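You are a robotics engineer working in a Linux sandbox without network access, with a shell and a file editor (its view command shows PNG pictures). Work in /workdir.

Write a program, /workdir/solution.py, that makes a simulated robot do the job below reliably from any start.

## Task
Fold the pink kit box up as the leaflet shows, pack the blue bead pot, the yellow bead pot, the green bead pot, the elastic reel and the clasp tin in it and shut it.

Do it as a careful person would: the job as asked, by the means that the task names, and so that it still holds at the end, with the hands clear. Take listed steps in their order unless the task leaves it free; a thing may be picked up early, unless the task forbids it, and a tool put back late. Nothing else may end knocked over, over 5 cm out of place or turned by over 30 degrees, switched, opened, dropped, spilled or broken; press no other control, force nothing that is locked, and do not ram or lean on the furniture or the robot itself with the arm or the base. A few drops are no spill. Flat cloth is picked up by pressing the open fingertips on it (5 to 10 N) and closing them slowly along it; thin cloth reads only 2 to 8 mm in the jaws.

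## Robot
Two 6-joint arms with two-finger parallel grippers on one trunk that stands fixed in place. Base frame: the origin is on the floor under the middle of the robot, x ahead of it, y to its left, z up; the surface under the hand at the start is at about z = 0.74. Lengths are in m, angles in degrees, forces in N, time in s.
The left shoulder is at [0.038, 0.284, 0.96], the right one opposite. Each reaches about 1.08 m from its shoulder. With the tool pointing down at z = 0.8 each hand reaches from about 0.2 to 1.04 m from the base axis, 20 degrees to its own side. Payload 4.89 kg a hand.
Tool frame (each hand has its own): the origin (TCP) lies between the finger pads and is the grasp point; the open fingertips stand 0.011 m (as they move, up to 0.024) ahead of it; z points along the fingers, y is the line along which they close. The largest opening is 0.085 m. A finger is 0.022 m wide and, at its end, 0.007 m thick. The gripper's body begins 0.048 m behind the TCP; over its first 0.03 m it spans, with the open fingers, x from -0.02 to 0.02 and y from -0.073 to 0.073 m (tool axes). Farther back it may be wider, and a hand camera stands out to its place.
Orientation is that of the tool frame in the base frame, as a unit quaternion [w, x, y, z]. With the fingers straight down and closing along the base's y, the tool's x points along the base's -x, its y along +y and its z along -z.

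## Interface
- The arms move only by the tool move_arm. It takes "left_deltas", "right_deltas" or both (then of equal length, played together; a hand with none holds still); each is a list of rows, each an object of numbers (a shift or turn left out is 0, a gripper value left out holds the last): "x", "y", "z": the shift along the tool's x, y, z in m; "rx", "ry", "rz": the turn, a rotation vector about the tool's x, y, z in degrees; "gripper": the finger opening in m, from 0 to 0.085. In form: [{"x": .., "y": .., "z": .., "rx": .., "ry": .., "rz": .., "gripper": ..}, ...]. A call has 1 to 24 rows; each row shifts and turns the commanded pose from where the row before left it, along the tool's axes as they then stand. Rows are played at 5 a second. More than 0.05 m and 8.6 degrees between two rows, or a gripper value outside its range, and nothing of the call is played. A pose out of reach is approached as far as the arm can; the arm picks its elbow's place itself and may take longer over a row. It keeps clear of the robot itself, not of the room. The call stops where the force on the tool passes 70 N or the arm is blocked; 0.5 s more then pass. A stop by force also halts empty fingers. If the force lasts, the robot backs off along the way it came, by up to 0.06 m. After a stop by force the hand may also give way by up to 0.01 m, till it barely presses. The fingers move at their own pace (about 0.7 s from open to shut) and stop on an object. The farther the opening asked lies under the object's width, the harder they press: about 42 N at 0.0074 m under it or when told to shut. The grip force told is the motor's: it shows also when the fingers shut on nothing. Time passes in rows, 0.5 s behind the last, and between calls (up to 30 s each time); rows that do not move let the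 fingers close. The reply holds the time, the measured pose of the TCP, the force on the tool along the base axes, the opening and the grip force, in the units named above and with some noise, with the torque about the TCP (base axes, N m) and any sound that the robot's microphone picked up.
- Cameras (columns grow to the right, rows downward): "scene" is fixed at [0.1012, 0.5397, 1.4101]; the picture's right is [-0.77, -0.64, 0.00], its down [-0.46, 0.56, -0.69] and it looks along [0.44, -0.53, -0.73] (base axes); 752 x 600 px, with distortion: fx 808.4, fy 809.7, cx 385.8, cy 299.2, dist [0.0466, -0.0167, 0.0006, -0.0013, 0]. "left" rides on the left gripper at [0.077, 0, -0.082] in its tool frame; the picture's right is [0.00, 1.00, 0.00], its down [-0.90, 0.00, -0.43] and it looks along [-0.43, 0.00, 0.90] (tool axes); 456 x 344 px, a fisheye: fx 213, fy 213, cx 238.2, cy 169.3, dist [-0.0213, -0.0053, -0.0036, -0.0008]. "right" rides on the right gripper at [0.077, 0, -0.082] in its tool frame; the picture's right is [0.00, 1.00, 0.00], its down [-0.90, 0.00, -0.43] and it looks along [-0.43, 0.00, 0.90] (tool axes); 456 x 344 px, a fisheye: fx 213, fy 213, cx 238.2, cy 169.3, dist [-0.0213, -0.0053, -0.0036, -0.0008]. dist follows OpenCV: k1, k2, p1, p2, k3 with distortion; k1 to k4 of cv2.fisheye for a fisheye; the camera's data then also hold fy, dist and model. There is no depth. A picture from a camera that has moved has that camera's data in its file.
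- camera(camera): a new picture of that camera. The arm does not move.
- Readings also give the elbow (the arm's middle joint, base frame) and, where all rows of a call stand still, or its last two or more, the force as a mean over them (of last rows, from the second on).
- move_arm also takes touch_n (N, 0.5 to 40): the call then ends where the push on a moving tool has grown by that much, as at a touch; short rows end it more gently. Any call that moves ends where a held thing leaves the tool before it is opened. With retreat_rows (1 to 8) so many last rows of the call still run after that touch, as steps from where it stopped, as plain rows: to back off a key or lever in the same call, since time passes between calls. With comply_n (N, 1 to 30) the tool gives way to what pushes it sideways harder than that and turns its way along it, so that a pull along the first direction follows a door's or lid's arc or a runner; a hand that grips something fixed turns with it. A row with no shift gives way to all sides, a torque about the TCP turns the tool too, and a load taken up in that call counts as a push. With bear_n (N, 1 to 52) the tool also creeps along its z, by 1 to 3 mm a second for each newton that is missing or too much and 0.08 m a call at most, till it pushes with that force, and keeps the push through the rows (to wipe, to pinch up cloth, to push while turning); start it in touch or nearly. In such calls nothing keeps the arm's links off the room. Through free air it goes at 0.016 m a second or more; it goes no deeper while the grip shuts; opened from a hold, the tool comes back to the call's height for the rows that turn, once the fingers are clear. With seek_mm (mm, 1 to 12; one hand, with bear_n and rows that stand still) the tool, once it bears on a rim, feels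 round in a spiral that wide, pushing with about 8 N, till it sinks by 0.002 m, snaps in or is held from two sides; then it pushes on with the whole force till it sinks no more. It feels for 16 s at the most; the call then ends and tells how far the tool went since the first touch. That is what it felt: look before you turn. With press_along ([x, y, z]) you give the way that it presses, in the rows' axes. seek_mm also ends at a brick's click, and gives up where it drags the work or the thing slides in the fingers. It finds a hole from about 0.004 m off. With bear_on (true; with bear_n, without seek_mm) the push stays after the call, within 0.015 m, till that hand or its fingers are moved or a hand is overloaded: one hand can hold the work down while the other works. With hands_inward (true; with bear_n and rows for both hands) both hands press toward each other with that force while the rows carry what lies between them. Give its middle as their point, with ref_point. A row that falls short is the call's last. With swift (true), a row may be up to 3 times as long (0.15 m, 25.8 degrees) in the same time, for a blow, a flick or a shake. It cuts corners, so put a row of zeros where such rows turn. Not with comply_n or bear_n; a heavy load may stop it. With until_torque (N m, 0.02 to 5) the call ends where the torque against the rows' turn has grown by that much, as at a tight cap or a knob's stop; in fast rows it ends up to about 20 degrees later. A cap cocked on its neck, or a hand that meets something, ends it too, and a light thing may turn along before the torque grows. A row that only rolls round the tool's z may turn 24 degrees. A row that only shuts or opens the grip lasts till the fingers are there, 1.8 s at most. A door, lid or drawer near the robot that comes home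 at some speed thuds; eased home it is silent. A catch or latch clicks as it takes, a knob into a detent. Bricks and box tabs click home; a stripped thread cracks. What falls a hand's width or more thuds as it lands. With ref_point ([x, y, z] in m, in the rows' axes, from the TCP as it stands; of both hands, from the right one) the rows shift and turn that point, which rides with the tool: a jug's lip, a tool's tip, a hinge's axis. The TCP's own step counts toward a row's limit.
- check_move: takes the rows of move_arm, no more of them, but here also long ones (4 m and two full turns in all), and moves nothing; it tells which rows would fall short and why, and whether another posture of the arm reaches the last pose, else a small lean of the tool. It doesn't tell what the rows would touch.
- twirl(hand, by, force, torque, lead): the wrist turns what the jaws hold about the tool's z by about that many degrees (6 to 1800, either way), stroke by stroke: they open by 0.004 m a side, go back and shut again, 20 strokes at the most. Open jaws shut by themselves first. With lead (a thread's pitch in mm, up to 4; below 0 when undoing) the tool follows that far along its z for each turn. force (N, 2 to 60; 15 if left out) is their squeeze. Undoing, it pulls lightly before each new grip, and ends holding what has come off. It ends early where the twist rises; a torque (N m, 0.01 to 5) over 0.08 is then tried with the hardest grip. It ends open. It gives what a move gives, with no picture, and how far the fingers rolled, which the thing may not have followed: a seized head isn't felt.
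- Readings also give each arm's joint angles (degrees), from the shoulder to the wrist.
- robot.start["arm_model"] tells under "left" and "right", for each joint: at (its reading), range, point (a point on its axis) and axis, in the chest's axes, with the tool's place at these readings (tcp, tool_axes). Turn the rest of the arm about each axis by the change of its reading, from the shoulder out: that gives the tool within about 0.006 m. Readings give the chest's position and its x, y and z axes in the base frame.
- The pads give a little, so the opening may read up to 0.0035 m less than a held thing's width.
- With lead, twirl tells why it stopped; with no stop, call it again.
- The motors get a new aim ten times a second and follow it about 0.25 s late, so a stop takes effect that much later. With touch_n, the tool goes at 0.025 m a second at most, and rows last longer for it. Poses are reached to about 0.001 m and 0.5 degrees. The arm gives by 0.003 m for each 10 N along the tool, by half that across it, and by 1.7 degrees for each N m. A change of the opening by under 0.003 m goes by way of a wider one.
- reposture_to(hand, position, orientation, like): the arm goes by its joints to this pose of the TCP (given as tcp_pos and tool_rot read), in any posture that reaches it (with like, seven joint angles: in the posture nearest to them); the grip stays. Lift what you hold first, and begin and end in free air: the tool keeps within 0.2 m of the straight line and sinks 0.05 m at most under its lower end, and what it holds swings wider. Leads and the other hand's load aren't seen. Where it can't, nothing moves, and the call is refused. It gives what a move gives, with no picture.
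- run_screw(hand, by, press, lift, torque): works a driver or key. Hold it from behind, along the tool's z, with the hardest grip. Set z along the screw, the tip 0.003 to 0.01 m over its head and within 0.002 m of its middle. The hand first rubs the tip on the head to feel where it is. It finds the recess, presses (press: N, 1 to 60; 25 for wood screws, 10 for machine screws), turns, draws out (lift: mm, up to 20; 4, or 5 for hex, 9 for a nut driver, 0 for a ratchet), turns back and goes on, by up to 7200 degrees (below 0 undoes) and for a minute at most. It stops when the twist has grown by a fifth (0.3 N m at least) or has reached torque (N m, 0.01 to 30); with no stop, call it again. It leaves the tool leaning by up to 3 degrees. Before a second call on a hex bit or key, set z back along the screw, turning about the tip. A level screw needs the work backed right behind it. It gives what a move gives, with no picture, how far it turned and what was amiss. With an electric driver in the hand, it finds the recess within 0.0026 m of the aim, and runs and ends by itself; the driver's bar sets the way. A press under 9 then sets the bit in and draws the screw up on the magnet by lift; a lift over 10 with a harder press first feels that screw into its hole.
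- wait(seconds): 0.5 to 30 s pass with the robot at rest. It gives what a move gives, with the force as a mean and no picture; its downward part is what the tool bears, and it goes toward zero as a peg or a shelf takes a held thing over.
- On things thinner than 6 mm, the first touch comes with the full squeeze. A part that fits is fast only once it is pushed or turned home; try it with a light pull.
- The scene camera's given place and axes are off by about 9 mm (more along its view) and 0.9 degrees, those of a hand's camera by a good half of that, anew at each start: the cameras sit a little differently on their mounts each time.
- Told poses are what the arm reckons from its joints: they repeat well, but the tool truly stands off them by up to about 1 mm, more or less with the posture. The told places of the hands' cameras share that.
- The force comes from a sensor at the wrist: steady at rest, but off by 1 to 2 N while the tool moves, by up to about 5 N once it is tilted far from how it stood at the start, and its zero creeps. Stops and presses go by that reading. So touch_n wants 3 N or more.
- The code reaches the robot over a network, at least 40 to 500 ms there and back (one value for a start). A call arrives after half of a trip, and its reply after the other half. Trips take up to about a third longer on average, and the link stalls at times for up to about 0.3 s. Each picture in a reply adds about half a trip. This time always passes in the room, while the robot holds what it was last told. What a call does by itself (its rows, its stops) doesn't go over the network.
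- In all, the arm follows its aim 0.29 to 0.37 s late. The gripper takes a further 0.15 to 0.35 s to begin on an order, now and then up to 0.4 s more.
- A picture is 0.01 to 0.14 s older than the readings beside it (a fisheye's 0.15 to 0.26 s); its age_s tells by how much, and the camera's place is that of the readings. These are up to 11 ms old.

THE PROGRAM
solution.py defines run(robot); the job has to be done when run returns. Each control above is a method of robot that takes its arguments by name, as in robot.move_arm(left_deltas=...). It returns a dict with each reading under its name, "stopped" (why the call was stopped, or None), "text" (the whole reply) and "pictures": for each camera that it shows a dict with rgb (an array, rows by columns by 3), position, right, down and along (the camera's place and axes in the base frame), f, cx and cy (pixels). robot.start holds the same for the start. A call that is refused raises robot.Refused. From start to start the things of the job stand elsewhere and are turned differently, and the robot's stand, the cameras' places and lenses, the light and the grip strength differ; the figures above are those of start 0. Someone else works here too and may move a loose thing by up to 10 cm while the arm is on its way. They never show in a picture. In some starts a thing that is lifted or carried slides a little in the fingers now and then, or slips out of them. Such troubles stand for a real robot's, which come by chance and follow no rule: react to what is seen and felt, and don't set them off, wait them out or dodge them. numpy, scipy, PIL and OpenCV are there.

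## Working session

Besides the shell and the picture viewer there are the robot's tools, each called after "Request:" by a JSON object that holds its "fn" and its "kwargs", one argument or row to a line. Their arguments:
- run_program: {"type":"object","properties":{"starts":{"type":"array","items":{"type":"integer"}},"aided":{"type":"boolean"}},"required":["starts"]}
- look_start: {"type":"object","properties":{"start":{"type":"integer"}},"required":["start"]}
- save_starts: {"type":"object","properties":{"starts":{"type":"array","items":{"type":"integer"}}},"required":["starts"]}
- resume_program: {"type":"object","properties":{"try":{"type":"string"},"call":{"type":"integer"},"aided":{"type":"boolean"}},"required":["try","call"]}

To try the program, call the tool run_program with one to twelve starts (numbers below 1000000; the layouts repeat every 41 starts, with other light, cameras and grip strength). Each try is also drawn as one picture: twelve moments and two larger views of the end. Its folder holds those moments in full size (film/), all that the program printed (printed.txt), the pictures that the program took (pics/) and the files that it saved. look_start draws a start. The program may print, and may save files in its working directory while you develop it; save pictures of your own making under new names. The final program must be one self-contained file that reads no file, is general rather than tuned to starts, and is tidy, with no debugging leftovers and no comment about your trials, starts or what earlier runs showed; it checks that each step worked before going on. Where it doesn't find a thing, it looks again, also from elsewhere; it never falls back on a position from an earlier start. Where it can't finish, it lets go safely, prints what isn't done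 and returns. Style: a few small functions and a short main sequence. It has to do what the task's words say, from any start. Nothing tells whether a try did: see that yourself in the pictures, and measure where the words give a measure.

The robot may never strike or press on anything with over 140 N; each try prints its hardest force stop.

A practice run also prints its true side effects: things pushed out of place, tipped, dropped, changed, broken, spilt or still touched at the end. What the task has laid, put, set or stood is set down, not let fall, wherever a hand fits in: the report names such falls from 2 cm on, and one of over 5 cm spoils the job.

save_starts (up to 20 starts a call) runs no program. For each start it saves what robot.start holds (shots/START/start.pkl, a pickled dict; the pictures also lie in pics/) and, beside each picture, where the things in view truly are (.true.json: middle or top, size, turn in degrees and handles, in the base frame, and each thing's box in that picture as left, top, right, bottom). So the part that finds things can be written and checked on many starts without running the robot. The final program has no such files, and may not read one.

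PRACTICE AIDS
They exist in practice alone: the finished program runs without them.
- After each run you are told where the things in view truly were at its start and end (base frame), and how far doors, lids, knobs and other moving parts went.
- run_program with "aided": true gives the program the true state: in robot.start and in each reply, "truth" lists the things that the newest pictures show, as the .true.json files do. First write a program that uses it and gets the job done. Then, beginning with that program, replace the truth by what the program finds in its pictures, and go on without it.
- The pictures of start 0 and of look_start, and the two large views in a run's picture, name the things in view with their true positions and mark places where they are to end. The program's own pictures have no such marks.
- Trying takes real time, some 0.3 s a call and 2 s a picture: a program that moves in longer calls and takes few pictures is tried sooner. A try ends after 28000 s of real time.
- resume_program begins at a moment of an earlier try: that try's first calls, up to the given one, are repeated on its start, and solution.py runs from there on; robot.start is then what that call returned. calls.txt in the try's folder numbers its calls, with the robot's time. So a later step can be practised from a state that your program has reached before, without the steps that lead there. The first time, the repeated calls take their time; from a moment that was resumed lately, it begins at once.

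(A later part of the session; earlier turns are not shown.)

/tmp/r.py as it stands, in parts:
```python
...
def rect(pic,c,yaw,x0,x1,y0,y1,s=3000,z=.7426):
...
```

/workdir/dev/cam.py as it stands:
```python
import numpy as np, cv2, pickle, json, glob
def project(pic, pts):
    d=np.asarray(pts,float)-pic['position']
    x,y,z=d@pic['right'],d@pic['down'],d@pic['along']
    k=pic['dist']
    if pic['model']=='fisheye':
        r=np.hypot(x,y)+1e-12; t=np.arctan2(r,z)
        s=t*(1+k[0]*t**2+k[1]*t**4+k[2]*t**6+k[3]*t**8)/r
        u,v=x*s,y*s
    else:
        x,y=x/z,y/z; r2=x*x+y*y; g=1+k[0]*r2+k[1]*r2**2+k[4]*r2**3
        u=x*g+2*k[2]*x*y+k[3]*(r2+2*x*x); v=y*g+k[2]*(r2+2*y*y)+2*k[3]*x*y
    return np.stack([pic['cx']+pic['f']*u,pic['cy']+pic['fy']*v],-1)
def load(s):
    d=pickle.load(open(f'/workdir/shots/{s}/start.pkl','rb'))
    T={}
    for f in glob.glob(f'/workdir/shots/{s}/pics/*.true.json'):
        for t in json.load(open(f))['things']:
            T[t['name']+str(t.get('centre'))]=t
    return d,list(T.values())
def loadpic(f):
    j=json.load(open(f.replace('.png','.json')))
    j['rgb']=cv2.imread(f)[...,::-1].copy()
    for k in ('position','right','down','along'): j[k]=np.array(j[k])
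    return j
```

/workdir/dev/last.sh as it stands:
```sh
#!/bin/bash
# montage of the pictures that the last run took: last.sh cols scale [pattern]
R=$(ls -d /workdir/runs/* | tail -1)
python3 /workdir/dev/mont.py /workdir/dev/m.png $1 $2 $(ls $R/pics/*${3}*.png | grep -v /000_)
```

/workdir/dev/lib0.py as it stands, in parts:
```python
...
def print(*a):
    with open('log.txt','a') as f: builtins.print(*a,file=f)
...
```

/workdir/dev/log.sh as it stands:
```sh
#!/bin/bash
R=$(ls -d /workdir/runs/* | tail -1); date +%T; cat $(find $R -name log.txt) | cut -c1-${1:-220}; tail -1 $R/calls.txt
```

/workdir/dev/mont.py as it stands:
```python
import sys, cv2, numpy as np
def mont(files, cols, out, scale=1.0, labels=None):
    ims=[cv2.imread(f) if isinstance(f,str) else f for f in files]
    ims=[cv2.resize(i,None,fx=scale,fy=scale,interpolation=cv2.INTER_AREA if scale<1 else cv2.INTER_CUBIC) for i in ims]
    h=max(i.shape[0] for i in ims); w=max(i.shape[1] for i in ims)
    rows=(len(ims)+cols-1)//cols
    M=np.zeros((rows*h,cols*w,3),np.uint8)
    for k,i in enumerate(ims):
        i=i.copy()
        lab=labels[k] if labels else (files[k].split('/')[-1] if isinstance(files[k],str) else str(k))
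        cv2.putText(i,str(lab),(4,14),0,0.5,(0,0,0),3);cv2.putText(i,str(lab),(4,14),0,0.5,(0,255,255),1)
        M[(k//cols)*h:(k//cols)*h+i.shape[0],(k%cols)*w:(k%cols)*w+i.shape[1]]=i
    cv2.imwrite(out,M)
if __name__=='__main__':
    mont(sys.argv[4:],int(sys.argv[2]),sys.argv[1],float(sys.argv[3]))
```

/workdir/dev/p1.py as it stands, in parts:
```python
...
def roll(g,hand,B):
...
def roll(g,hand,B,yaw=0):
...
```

Request:
{"fn": "resume_program", "kwargs": {
  "try": "027_start32",
  "call": 57,
  "aided": true
}}

```text
start 32: the program ran to its end; ended at 202 s after 21 calls; force stops 0; side effects: kit box is still touched; picture: runs/031_start32/film.png
truly, at the start (base frame, m): pink kit box middle [0.425, 0.013, 0.741], turned -179.0 degrees; bead pot middle [0.56, 0.255, 0.748], turned 164.0 degrees; pink kit box inside top [0.425, 0.011, 0.743], turned -179.0 degrees; bead pot middle [0.601, 0.151, 0.748], turned -125.0 degrees; bead pot middle [0.597, 0.046, 0.748], turned 159.0 degrees; elastic reel middle [0.632, -0.039, 0.748], turned -80.0 degrees; clasp tin middle [0.632, -0.172, 0.748], turned 91.0 degrees; leaflet middle [0.784, 0.071, 0.873], turned -89.0 degrees; pink kit box left lid wing middle [0.519, -0.197, 0.741], turned to 0.0 degrees (shut 90.0, open 0.0); pink kit box left back ear middle [0.528, -0.092, 0.741], turned to 0.0 degrees (shut 90.0, open 0.0); pink kit box left front ear middle [0.525, 0.122, 0.741], turned to -0.0 degrees (shut 90.0, open 0.0); pink kit box lid middle [0.427, -0.195, 0.741], turned to -0.0 degrees (shut 90.0, open 0.0); pink kit box left side middle [0.527, 0.014, 0.741], turned to -0.0 degrees (shut 90.0, open 0.0); pink kit box back wall middle [0.426, -0.094, 0.741], turned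 to -0.0 degrees (shut 90.0, open 0.0); orange t-shirt middle [0.487, 0.474, 0.77], its own corners (two of the hem, then the upper outer ends) [[0.505, 0.467, 0.745], [0.471, 0.525, 0.745], [0.449, 0.561, 0.749], [0.553, 0.401, 0.745]], the middle of its top edge [0.487, 0.589, 0.745], 24% lying open; pink kit box lid flap middle [0.429, -0.292, 0.741], turned to -0.0 degrees (shut 90.0, open 0.0)
truly, at the end (base frame, m): pink kit box middle [0.428, 0.016, 0.741], turned -180.0 degrees; bead pot middle [0.56, 0.255, 0.748], turned 164.0 degrees; pink kit box inside top [0.428, 0.014, 0.743], turned -180.0 degrees; bead pot middle [0.601, 0.151, 0.748], turned -125.0 degrees; bead pot middle [0.597, 0.046, 0.748], turned 159.0 degrees; elastic reel middle [0.632, -0.039, 0.748], turned -80.0 degrees; clasp tin middle [0.632, -0.172, 0.748], turned 91.0 degrees; pink kit box right back ear middle [0.379, -0.067, 0.766], turned to 81.4 degrees (shut 90.0, open 0.0); pink kit box left back ear middle [0.477, -0.067, 0.766], turned to 81.0 degrees (shut 90.0, open 0.0); pink kit box back wall middle [0.428, -0.091, 0.742], turned to 0.5 degrees (shut 90.0, open 0.0); pink kit box wall top middle [0.427, 0.094, 0.792], turned to 81.9 degrees (shut 90.0, open 0.0); pink kit box right side middle [0.351, 0.015, 0.767], turned to 90.0 degrees (shut 90.0, open 0.0); pink kit box left side middle [0.504, 0.016, 0.767], turned to 89.9 degrees (shut 90.0, open 0.0); pink kit box inner wall middle [0.427, 0.09, 0.768], turned to 97.2 degrees (shut 90.0, open 0.0); pink kit box front wall middle [0.427, 0.097, 0.767], turned to 89.5 degrees (shut 90.0, open 0.0); pink kit box lid middle [0.429, -0.193, 0.742], turned to -0.5 degrees (shut 90.0, open 0.0)
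truly, parts that move: pink kit box left lid wing turns from 90 (shut) to 0 (open) degrees: 0 at the start, 0 to 0 on the way, 0 at the end; pink kit box left back ear turns from 90 (shut) to 0 (open) degrees: 0 at the start, 0 to 82.4 on the way, 81 at the end; pink kit box left front ear turns from 90 (shut) to 0 (open) degrees: -0 at the start, -0 to 90 on the way, 89.6 at the end; pink kit box lid turns from 90 (shut) to 0 (open) degrees: -0 at the start, -0.5 to -0 on the way, -0.5 at the end; pink kit box left side turns from 90 (shut) to 0 (open) degrees: -0 at the start, -0 to 89.9 on the way, 89.9 at the end; pink kit box back wall turns from 90 (shut) to 0 (open) degrees: -0 at the start, -0 to 0.7 on the way, 0.5 at the end; pink kit box lid flap turns from 90 (shut) to 0 (open) degrees: -0 at the start, -0 to -0 on the way, -0 at the end; pink kit box inner wall turns from 90 (shut) to 0 (open) degrees: 1.1 at the start, 1.1 to 109.3 on the way, 97.2 at the end
```

```bash
cd /workdir; bash dev/log.sh 200; bash dev/last.sh 3 1
```

```text
13:06:12
1  l err[0. 0. 0.] F[ 0.   0.6 -0.4] r err[ 0.   0.  12.5] F[-0.3 -1.7 31.9] box=(0.428, 0.013, 0.741, -180.0, 0) bw=0.4 fw=35.5 iw=1.1 lbe=82.4 ls=87.9 rbe=83.9 rfe=87.3 rs=89.7 wt=10.1
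2  l err[0.1 0.  0. ] F[ 0.7  0.1 -0.1] r err[ 0.4 -0.7 12.8] F[ 3.3 -3.4 30.8] box=(0.428, 0.014, 0.741, -180.0, 0) lbe=81.7 lfe=87.2
4 wall l err[0.9 0.5 0.8] F[-0.2  1.5  0.1] fw=82.8 iw=4.5 lfe=88.9 wt=16.2
5 over l err[1.1 0.2 1.8] F[1.1 0.8 2.5] fw=90.5 iw=12.6 lfe=90.0 rfe=90.1 wt=75.2
6 down l err[ 1.2 -0.1  1.8] F[0.3 0.5 3.5] iw=12.1 wt=94.2
7 down l err[ 1.  -1.2  2.6] F[-1.  -1.1  4.2] iw=45.9 wt=98.1
8 low l err[ 0.4 -0.5  1.7] F[-0.8 -1.6  3. ] iw=55.0
9 -0.062 0.0468 l err[ 0.6 -2.3  0.6] F[-1.1 -9.  -1. ] fw=88.8 iw=63.0 lfe=89.5 rfe=89.5 wt=96.4
10 -0.068 0.0476 l err[ 0.5 -4.4  0.7] F[ -0.1 -13.1  -1.1] box=(0.428, 0.016, 0.741, -180.0, 0) iw=64.6 rbe=82.7 wt=95.3
11 -0.074 0.0476 l err[ 0.4 -3.5  0.1] F[ -0.1 -12.9  -2. ] box=(0.428, 0.017, 0.741, -180.0, 0) iw=87.6 lbe=81.2 rbe=81.5 wt=79.8
12 -0.079 0.0468 l err[ 0.3 -2.1 -0.5] F[ 0.9 -9.9 -5.6] fw=89.6 iw=106.6 wt=69.8
13 -0.083 0.0472 l err[ 0.5 -3.2 -1.1] F[  0.2 -11.4  -6.6] iw=109.3 wt=70.8
  [15] heard: click, click
15 seat l err[ 0.7 -3.   3.9] F[-2.1 -8.7  5.5] iw=99.5 wt=80.9
16 back l err[ 0.6 -0.2  1. ] F[-0.8  1.1 -0.2] iw=98.2
17 gap 0.0096 29.2 l err[0.8 2.7 1. ] F[-0.5  9.4 -0.4] box=(0.428, 0.016, 0.741, -180.0, 0) fw=90.3 iw=98.9 wt=81.6
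18 open l err[0.5 2.8 1.2] F[-1.  -0.5  0.3] fw=89.5 iw=97.2
19 free ls=89.9
21  l err[0.7 0.1 0.9] F[ 0.  -0.2 -1. ] r err[-0.1  1.  12.4] F[ 1.7  0.  31. ] l=-0.5
78 201.4 s camera
```

```bash
cd /workdir
python3 - <<'E'
import pickle,numpy as np
np.set_printoptions(precision=4,suppress=True)
for s in (32,5):
    d=pickle.load(open(f'shots/{s}/start.pkl','rb'))
    print({k:v for k,v in d.items() if k.startswith(('left','chest'))})
    for h in ('left','right'):
        m=d['arm_model'][h]
        for k,v in m.items():
            if k=='joints':
                for j in v: print('  ',j)
            else: print(k,v)
        if s==5:break
for s in range(40):
    d=pickle.load(open(f'shots/{s}/start.pkl','rb'));print(d['chest position'],d['left_tcp_pos'],d['right_tcp_pos']) if s%8==0 else 0
E
```

```text
{'left_tcp_pos': [0.7111, 0.2783, 0.9776], 'left_tool_rot': [-0.001, 0.001, 1.0, 0.0], 'left_wrist_force': [0.0, 0.0, 0.0], 'left_moment': [0.0, 0.0, 0.0], 'left_finger_gap': 0.0852, 'left_grasp_force': 0.1, 'left_joint angles': [0.7, 25.3, 0.0, 83.2, 108.5, 90.0, 0.6], 'left_elbow': [0.2411, 0.411, 1.344], 'chest position': [-0.0001, -0.0002, 0.9601], 'chest axes': [[1.0, 0.0004, 0.0], [-0.0004, 1.0, 0.0], [0.0, 0.0, 1.0]]}
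at [0.73, 25.3, 0.0, 83.24, 108.47, 90.05, 0.56]
range [[-170.0, 170.0], [-95.0, 112.0], [0.0, 0.0], [2.0, 164.0], [-66.0, 273.0], [-170.0, 170.0], [-175.0, 175.0]]
point [[0.06, 0.42, 0.0], [0.0582, 0.282, 0.0], [0.0582, 0.282, 0.0], [0.2416, 0.4107, 0.3842], [0.6132, 0.4059, 0.2596], [0.6116, 0.2789, 0.2596], [0.7114, 0.2778, 0.1595]]
axis [[0.0, 0.0, -1.0], [0.0128, 0.9999, 0.0], [0.0, 0.0, 0.0], [0.0128, 0.9999, 0.0], [-0.0128, -0.9999, 0.0], [0.9999, -0.0128, -0.0012], [0.0012, -0.0009, 1.0]]
slides [False, False, False, False, False, False, False]
tcp [0.7113, 0.2779, 0.0174]
tool_axes [[-1.0, 0.003, 0.0012], [0.003, 1.0, 0.0009], [-0.0012, 0.0009, -1.0]]
at [11.73, 17.47, 0.0, 85.98, 103.45, 89.94, 11.75]
range [[-170.0, 170.0], [-95.0, 112.0], [0.0, 0.0], [2.0, 164.0], [-66.0, 273.0], [-170.0, 170.0], [-175.0, 175.0]]
point [[0.06, -0.42, 0.0], [0.0319, -0.2849, 0.0], [0.0319, -0.2849, 0.0], [0.1835, -0.3872, 0.4054], [0.5568, -0.3097, 0.3142], [0.531, -0.1853, 0.3142], [0.6289, -0.1649, 0.2142]]
axis [[0.0, 0.0, 1.0], [-0.2033, 0.9791, 0.0], [0.0, 0.0, 0.0], [-0.2033, 0.9791, 0.0], [0.2033, -0.9791, 0.0], [-0.9791, -0.2033, 0.0], [-0.0002, 0.001, -1.0]]
slides [False, False, False, False, False, False, False]
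tcp [0.6289, -0.1648, 0.0722]
tool_axes [[-1.0, 0.0003, 0.0002], [0.0003, 1.0, 0.001], [-0.0002, 0.001, -1.0]]
{'left_tcp_pos': [0.5408, 0.2641, 1.0474], 'left_tool_rot': [0.0, 0.0, 1.0, 0.0], 'left_wrist_force': [0.0, 0.0, 0.0], 'left_moment': [0.0, 0.0, 0.0], 'left_finger_gap': 0.0851, 'left_grasp_force': 0.2, 'left_joint angles': [2.6, 0.9, 0.0, 103.2, 104.2, 90.0, 2.6], 'left_elbow': [0.067, 0.4129, 1.3852], 'chest position': [0.0001, 0.0, 0.9598], 'chest axes': [[1.0, 0.0, 0.0], [0.0, 1.0, 0.0], [0.0, 0.0, 1.0]]}
at [2.59, 0.92, 0.0, 103.19, 104.16, 90.0, 2.58]
range [[-170.0, 170.0], [-95.0, 112.0], [0.0, 0.0], [2.0, 164.0], [-66.0, 273.0], [-170.0, 170.0], [-175.0, 175.0]]
point [[0.06, 0.42, 0.0], [0.0538, 0.2821, 0.0], [0.0538, 0.2821, 0.0], [0.0665, 0.4127, 0.4249], [0.4463, 0.3955, 0.3294], [0.4406, 0.2686, 0.3294], [0.5406, 0.2641, 0.2294]]
axis [[0.0, 0.0, -1.0], [0.0452, 0.999, 0.0], [0.0, 0.0, 0.0], [0.0452, 0.999, 0.0], [-0.0452, -0.999, 0.0], [0.999, -0.0452, 0.0008], [-0.0008, 0.0, 1.0]]
slides [False, False, False, False, False, False, False]
tcp [0.5407, 0.2641, 0.0874]
tool_axes [[-1.0, 0.0002, -0.0008], [0.0002, 1.0, 0.0], [0.0008, 0.0, -1.0]]
[0.0, -0.0001, 0.96] [0.6624, 0.1885, 0.9929] [0.5205, -0.2077, 1.0564]
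[0.0001, -0.0001, 0.96] [0.6876, 0.1907, 0.9804] [0.6255, -0.2849, 1.0469]
[-0.0001, 0.0001, 0.9601] [0.6089, 0.2639, 0.997] [0.5409, -0.1453, 1.0563]
[0.0, 0.0001, 0.9599] [0.6625, 0.2095, 0.9731] [0.6746, -0.3307, 1.0231]
[-0.0001, -0.0002, 0.9601] [0.7111, 0.2783, 0.9776] [0.6288, -0.1644, 1.0321]
```

```bash
cd /workdir; cat > /tmp/a.py <<'E'
import sys;sys.path.insert(0,'dev');sys.path.insert(0,'/tmp')
from cam import *;from mont import mont
ims=[];labs=[]
for s in range(40):
    d,T=load(s);b=[t for t in T if t['name']=='pink kit box'][0];c=b['centre'];yaw=b['yaw']
    xs=np.arange(-.34,.26,1/280);ys=np.arange(.42,-.42,-1/280)
    X,Y=np.meshgrid(xs,ys);w=(X+1j*Y)*np.exp(1j*np.radians(yaw))+c[0]+1j*c[1]
    pic=d['pictures']['scene']
    uv=project(pic,np.stack([w.real,w.imag,np.full(X.shape,.741)],-1)).astype(np.float32)
    ims.append(cv2.remap(pic['rgb'][...,::-1].copy(),uv[...,0],uv[...,1],cv2.INTER_AREA));labs.append('%d: %d'%(s,yaw%360))
    L=[t for t in T if t['name']=='leaflet']
    f=lambda p:np.round((p[0]+1j*p[1]-c[0]-1j*c[1])*np.exp(-1j*np.radians(yaw)),2)
    print(s,c[:2],yaw%360,*( (f(L[0]['centre']),(L[0]['yaw']-yaw)%360) if L else ()),end=' | ')
mont(ims,10,'dev/m.png',1,labs)
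E
python3 /tmp/a.py
```

```text
0 [0.415, 0.101] 146.0 (-0.37-0.11j) 114.0 | 1 [0.341, 0.008] 180.0 (-0.37+0.04j) 93.0 | 2 [0.345, 0.126] 166.0 (-0.37-0.08j) 101.0 | 3 [0.574, 0.044] 126.0 | 4 [0.616, 0.07] 111.0 (-0.38-0.09j) 125.0 | 5 [0.329, 0.001] 182.0 (-0.41-0.01j) 93.0 | 6 [0.572, 0.063] 115.0 (-0.41-0.08j) 112.0 | 7 [0.424, -0.003] 170.0 (-0.36-0.02j) 103.0 | 8 [0.589, 0.068] 139.0 (-0.41+0.08j) 79.0 | 9 [0.391, 0.028] 167.0 (-0.34-0.2j) 107.0 | 10 [0.663, 0.104] 123.0 (-0.39+0.02j) 110.0 | 11 [0.482, -0.079] 149.0 | 12 [0.408, 0.1] 174.0 (-0.37+0.01j) 95.0 | 13 [0.337, 0.037] 171.0 (-0.36-0.1j) 98.0 | 14 [0.449, 0.029] 152.0 (-0.4-0.08j) 117.0 | 15 [0.41, 0.131] 190.0 (-0.36+0.13j) 81.0 | 16 [0.64, 0.157] 127.0 | 17 [0.396, 0.088] 185.0 (-0.37+0.05j) 93.0 | 18 [0.342, -0.01] 187.0 (-0.38+0.07j) 93.0 | 19 [0.397, 0.041] 202.0 | 20 [0.374, -0.128] 157.0 (-0.36-0.18j) 113.0 | 21 [0.419, 0.199] 156.0 (-0.32-0.13j) 109.0 | 22 [0.368, -0.004] 182.0 (-0.36-0.12j) 92.0 | 23 [0.456, -0.121] 195.0 | 24 [0.723, 0.017] 142.0 | 25 [0.436, -0.078] 191.0 (-0.39+0.02j) 88.0 | 26 [0.6, 0.064] 134.0 (-0.42-0.03j) 86.0 | 27 [0.37, 0.03] 178.0 (-0.41-0j) 83.0 | 28 [0.363, -0.027] 172.0 (-0.42-0.04j) 90.0 | 29 [0.403, 0.142] 178.0 (-0.35+0.04j) 95.0 | 30 [0.428, 0.059] 169.0 | 31 [0.429, 0.08] 166.0 | 32 [0.425, 0.013] 181.0 (-0.36-0.05j) 90.0 | 33 [0.391, 0.091] 178.0 | 34 [0.332, 0.122] 186.0 | 35 [0.617, 0.092] 133.0 (-0.35+0.06j) 89.0 | 36 [0.365, 0.152] 193.0 (-0.35+0.18j) 83.0 | 37 [0.501, -0.122] 349.0 | 38 [0.317, 0.017] 171.0 (-0.39-0.08j) 99.0 | 39 [0.603, 0.077] 114.0 (-0.39-0.09j) 108.0 | 
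```

View /workdir/dev/m.png

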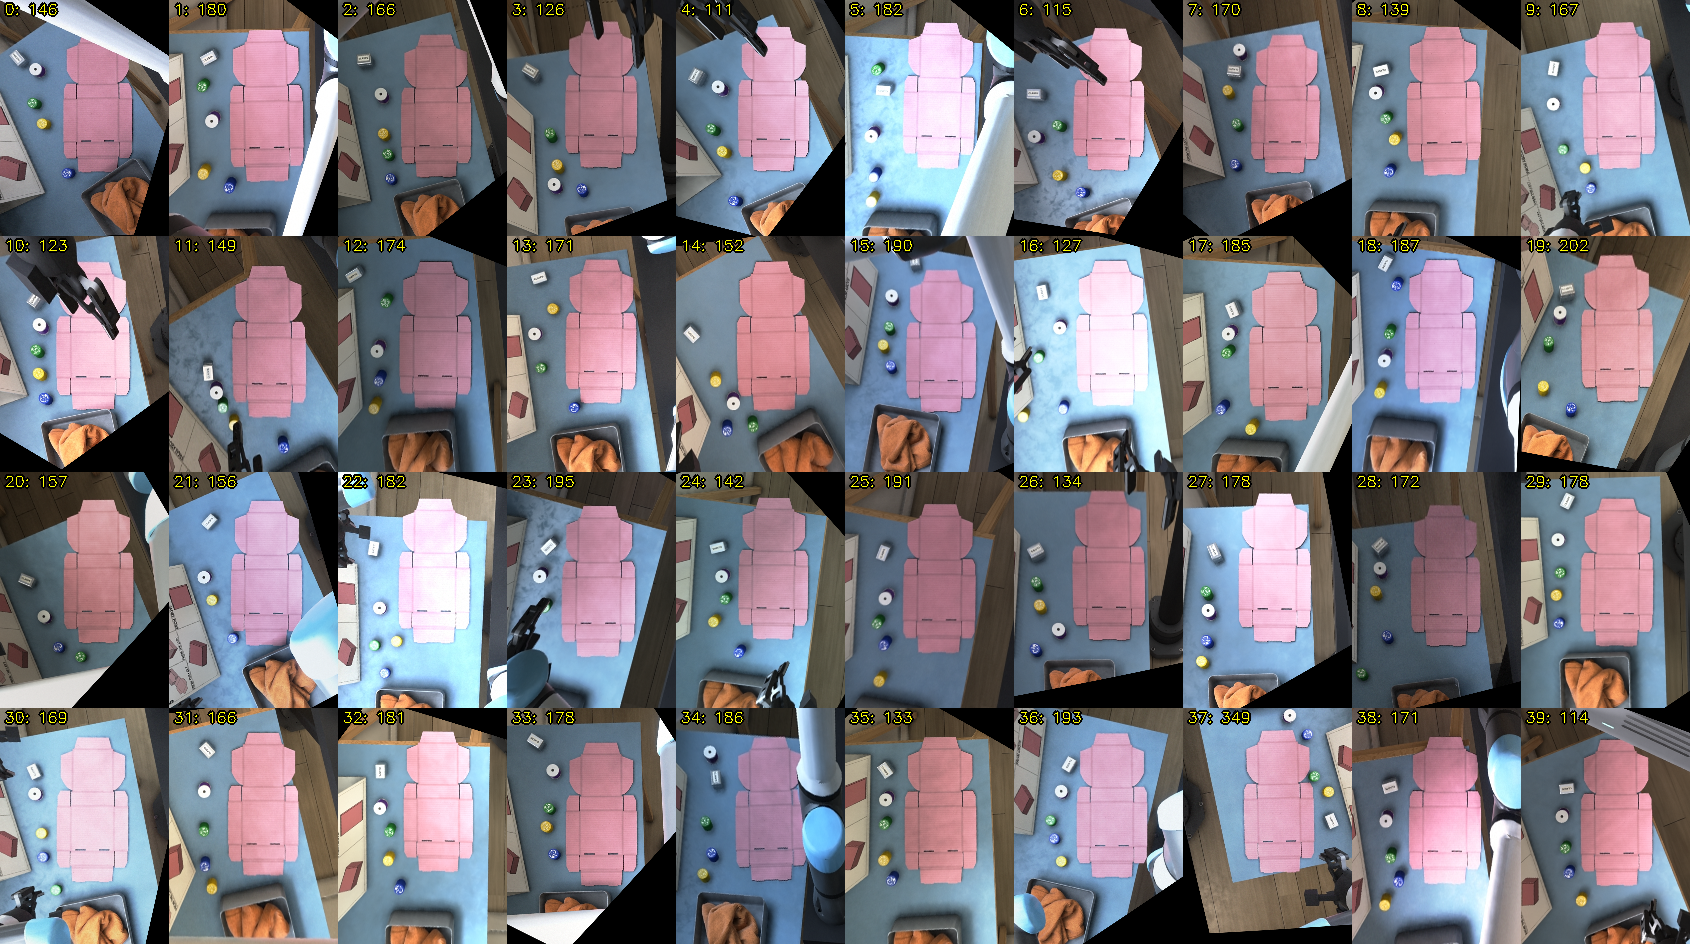

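```bash
cd /workdir; cat > /tmp/a.py <<'E'
import sys;sys.path.insert(0,'dev');sys.path.insert(0,'/tmp')
from cam import *;from mont import mont;from r import rect
ims=[];labs=[]
for cam in ('scene','left'):
  for s in (21,29,33,12,15,2):
    d,T=load(s);b=[t for t in T if t['name']=='pink kit box'][0]
    ims.append(rect(d['pictures'][cam],b['centre'],b['yaw'],-.12,.12,-.36,-.12,1100,z=.741));labs.append('      %d'%s)
for cam in ('scene','left'):
  for s in (21,29,33,12,15,2):
    d,T=load(s);b=[t for t in T if t['name']=='pink kit box'][0]
    ims.append(rect(d['pictures'][cam],b['centre'],b['yaw'],-.12,.12,-.36,-.12,1100,z=.79));labs.append('      %d z.79'%s)
mont(ims,6,'dev/m.png',1,labs)
E
python3 /tmp/a.py
```

```text
(no output)
```

View /workdir/dev/m.png

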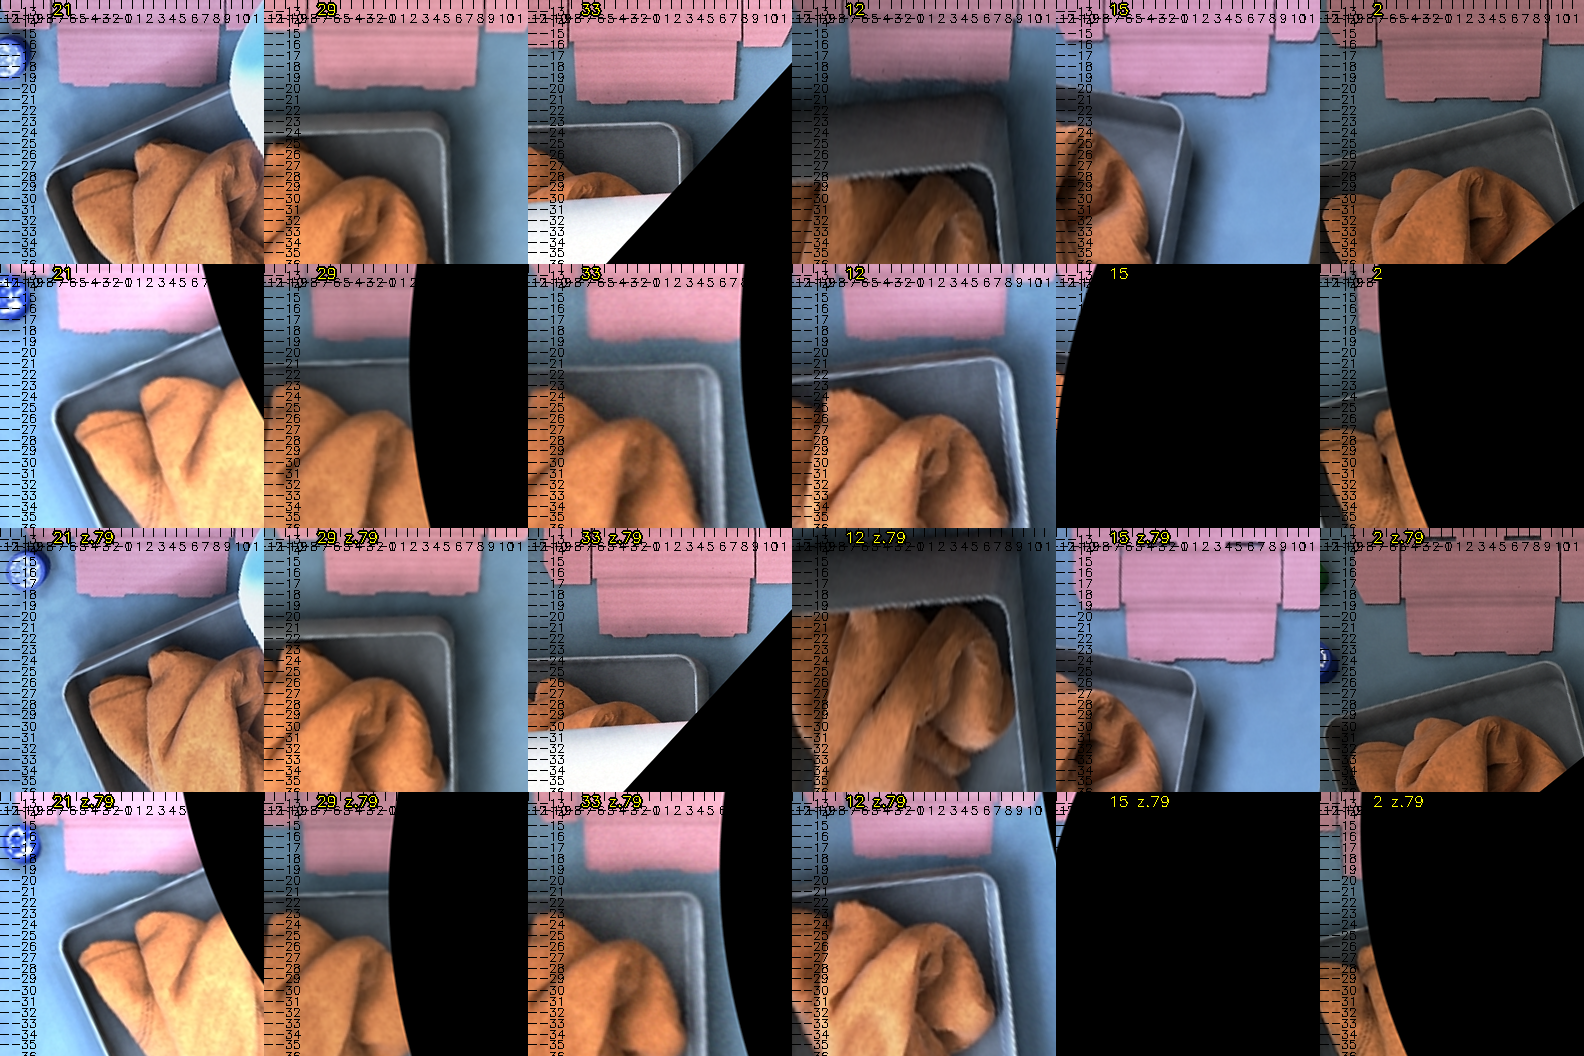

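```bash
cd /workdir; ls; ls dev; cat dev/lib0.py
```

```text
dev
pics
runs
shots
solution.py
start0
cam.py
e.py
e27.py
last.sh
lib0.py
log.sh
m.png
mont.py
p1.py
import numpy as np, pickle
from scipy.spatial.transform import Rotation as Rot
np.set_printoptions(precision=4,suppress=True,linewidth=200)
import builtins
def print(*a):
    with open('log.txt','a') as f: builtins.print(*a,file=f)
KEYS=None
def rot(axis,deg): return Rot.from_rotvec(np.radians(deg)*np.array(axis,float)/np.linalg.norm(axis)).as_matrix()
X,Y,Z=np.eye(3)
def T(p,R=np.eye(3)):
    M=np.eye(4);M[:3,:3]=R;M[:3,3]=p;return M
class Rig:
    def __init__(s,robot):
        s.r=robot;s.st=dict(robot.start);s.n=0
        s.cmd={h:s.pose(h) for h in('left','right')}
        s.truth={}
        s.note(robot.start)
    def note(s,rep):
        s.st.update(rep)
        s.fresh={t['name']:t for t in rep.get('truth',[])}
        s.truth.update(s.fresh)
    def pose(s,h):
        w,x,y,z=s.st[h+'_tool_rot']
        return T(s.st[h+'_tcp_pos'],Rot.from_quat([x,y,z,w]).as_matrix())
    def force(s,h): return np.array(s.st[h+'_wrist_force'])
    def call(s,name,**k):
        rep=getattr(s.r,name)(**k);s.n+=1;s.note(rep)
        extra=[l for l in rep['text'].split('\n') if not l.startswith(('time_s','left_','right_','chest','left joints','right joints','taken'))]
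        if extra: print('  [%d]'%s.n,' | '.join(extra)[:300])
        return rep
    def cam(s,*cs):
        for c in cs: rep=s.call('camera',camera=c)
        return rep['pictures'][c]
    def rows(s,h,poses,step,turn,grip):
        cur=s.cmd[h];out=[]
        for P in poses:
            d=P[:3,3]-cur[:3,3];rv=Rot.from_matrix(cur[:3,:3].T@P[:3,:3]).as_rotvec()
            n=int(max(1,np.ceil(np.linalg.norm(d)/step-1e-6),np.ceil(np.degrees(np.linalg.norm(rv))/turn)))
            R=cur[:3,:3]
            for i in range(n):
                v=np.r_[R.T@d/n,np.degrees(rv)/n]
                out.append(dict(zip(('x','y','z','rx','ry','rz'),map(float,v))))
                R=R@Rot.from_rotvec(rv/n).as_matrix()
            cur=P
        if grip is not None: out[0]['gripper']=float(grip)
        return out
    def move(s,h,poses,step=0.045,turn=8,grip=None,**k):
        if isinstance(poses,np.ndarray): poses=[poses]
        rows=s.rows(h,poses,step,turn,grip)
        for i in range(0,len(rows),24):
            rep=s.call('move_arm',**{h+'_deltas':rows[i:i+24]},**k)
            if rep['stopped']:
                s.cmd[h]=s.pose(h);return False
        s.cmd[h]=poses[-1]
        return True
    def show(s,tag='',hands=('left','right')):
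        b=s.fresh.get('pink kit box',{})
        print(s.n,tag,*['%s err%s F%s'%(h[0],np.round((s.pose(h)-s.cmd[h])[:3,3]*1e3,1),s.force(h)) for h in hands],s.changes())
    def changes(s):
        now={''.join(w[0] for w in k.split()[3:]):t['now'] for k,t in s.fresh.items() if 'now' in t}
        b=s.fresh.get('pink kit box')
        if b: now['box']=(*b['centre'],b['yaw'],b['tilt'])
        old=s.__dict__.setdefault('old',{})
        ch={k:v for k,v in now.items() if k not in old or (v!=old[k] if k=='box' else abs(v-old[k])>.45)}
        old.update(ch)
        return ' '.join('%s=%s'%kv for kv in sorted(ch.items()))
    def boxframe(s):
        b=s.truth['pink kit box'];c=np.array(b['centre'])
        loc={'left lid wing':(-.072,.2085),'right lid wing':(.072,.2085),'lid flap':(0,.2846),'lid':(0,.1319),'inner wall':(0,-.1384),'wall top':(0,-.1315),'left front ear':(-.1023,-.0781),'left back ear':(-.1023,.0782),'left side':(-.0765,0),'right side':(.0765,0),'back wall':(0,.0817),'front wall':(0,-.0816)}
        A=[(0,0)];B=[c[:2]]
        for k,v in loc.items():
            if 'pink kit box '+k in s.truth: A.append(v);B.append(s.truth['pink kit box '+k]['pivot'][:2])
        A=np.array(A)@[1,1j];B=np.array(B)@[1,1j]
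        a=np.angle(np.sum((B-B.mean())*np.conj(A-A.mean())));o=B.mean()-A.mean()*np.exp(1j*a)
        return T([o.real,o.imag,0.74],rot(Z,np.degrees(a)))
DOWN=np.diag([1.,-1,-1])
def tool(B,p,yaw=0,lean=(0,0),tip=(0,0,0.024)):
    """tool whose point tip is at p (box frame); yaw: way of tool x; lean: degrees that the wrist leans toward box x, y"""
    R=rot(Z,yaw)@DOWN
    a=np.hypot(*lean)
    if a>0: R=rot([-lean[1],lean[0],0],a)@R
    return B@T(np.array(p)-R@np.array(tip),R)
```

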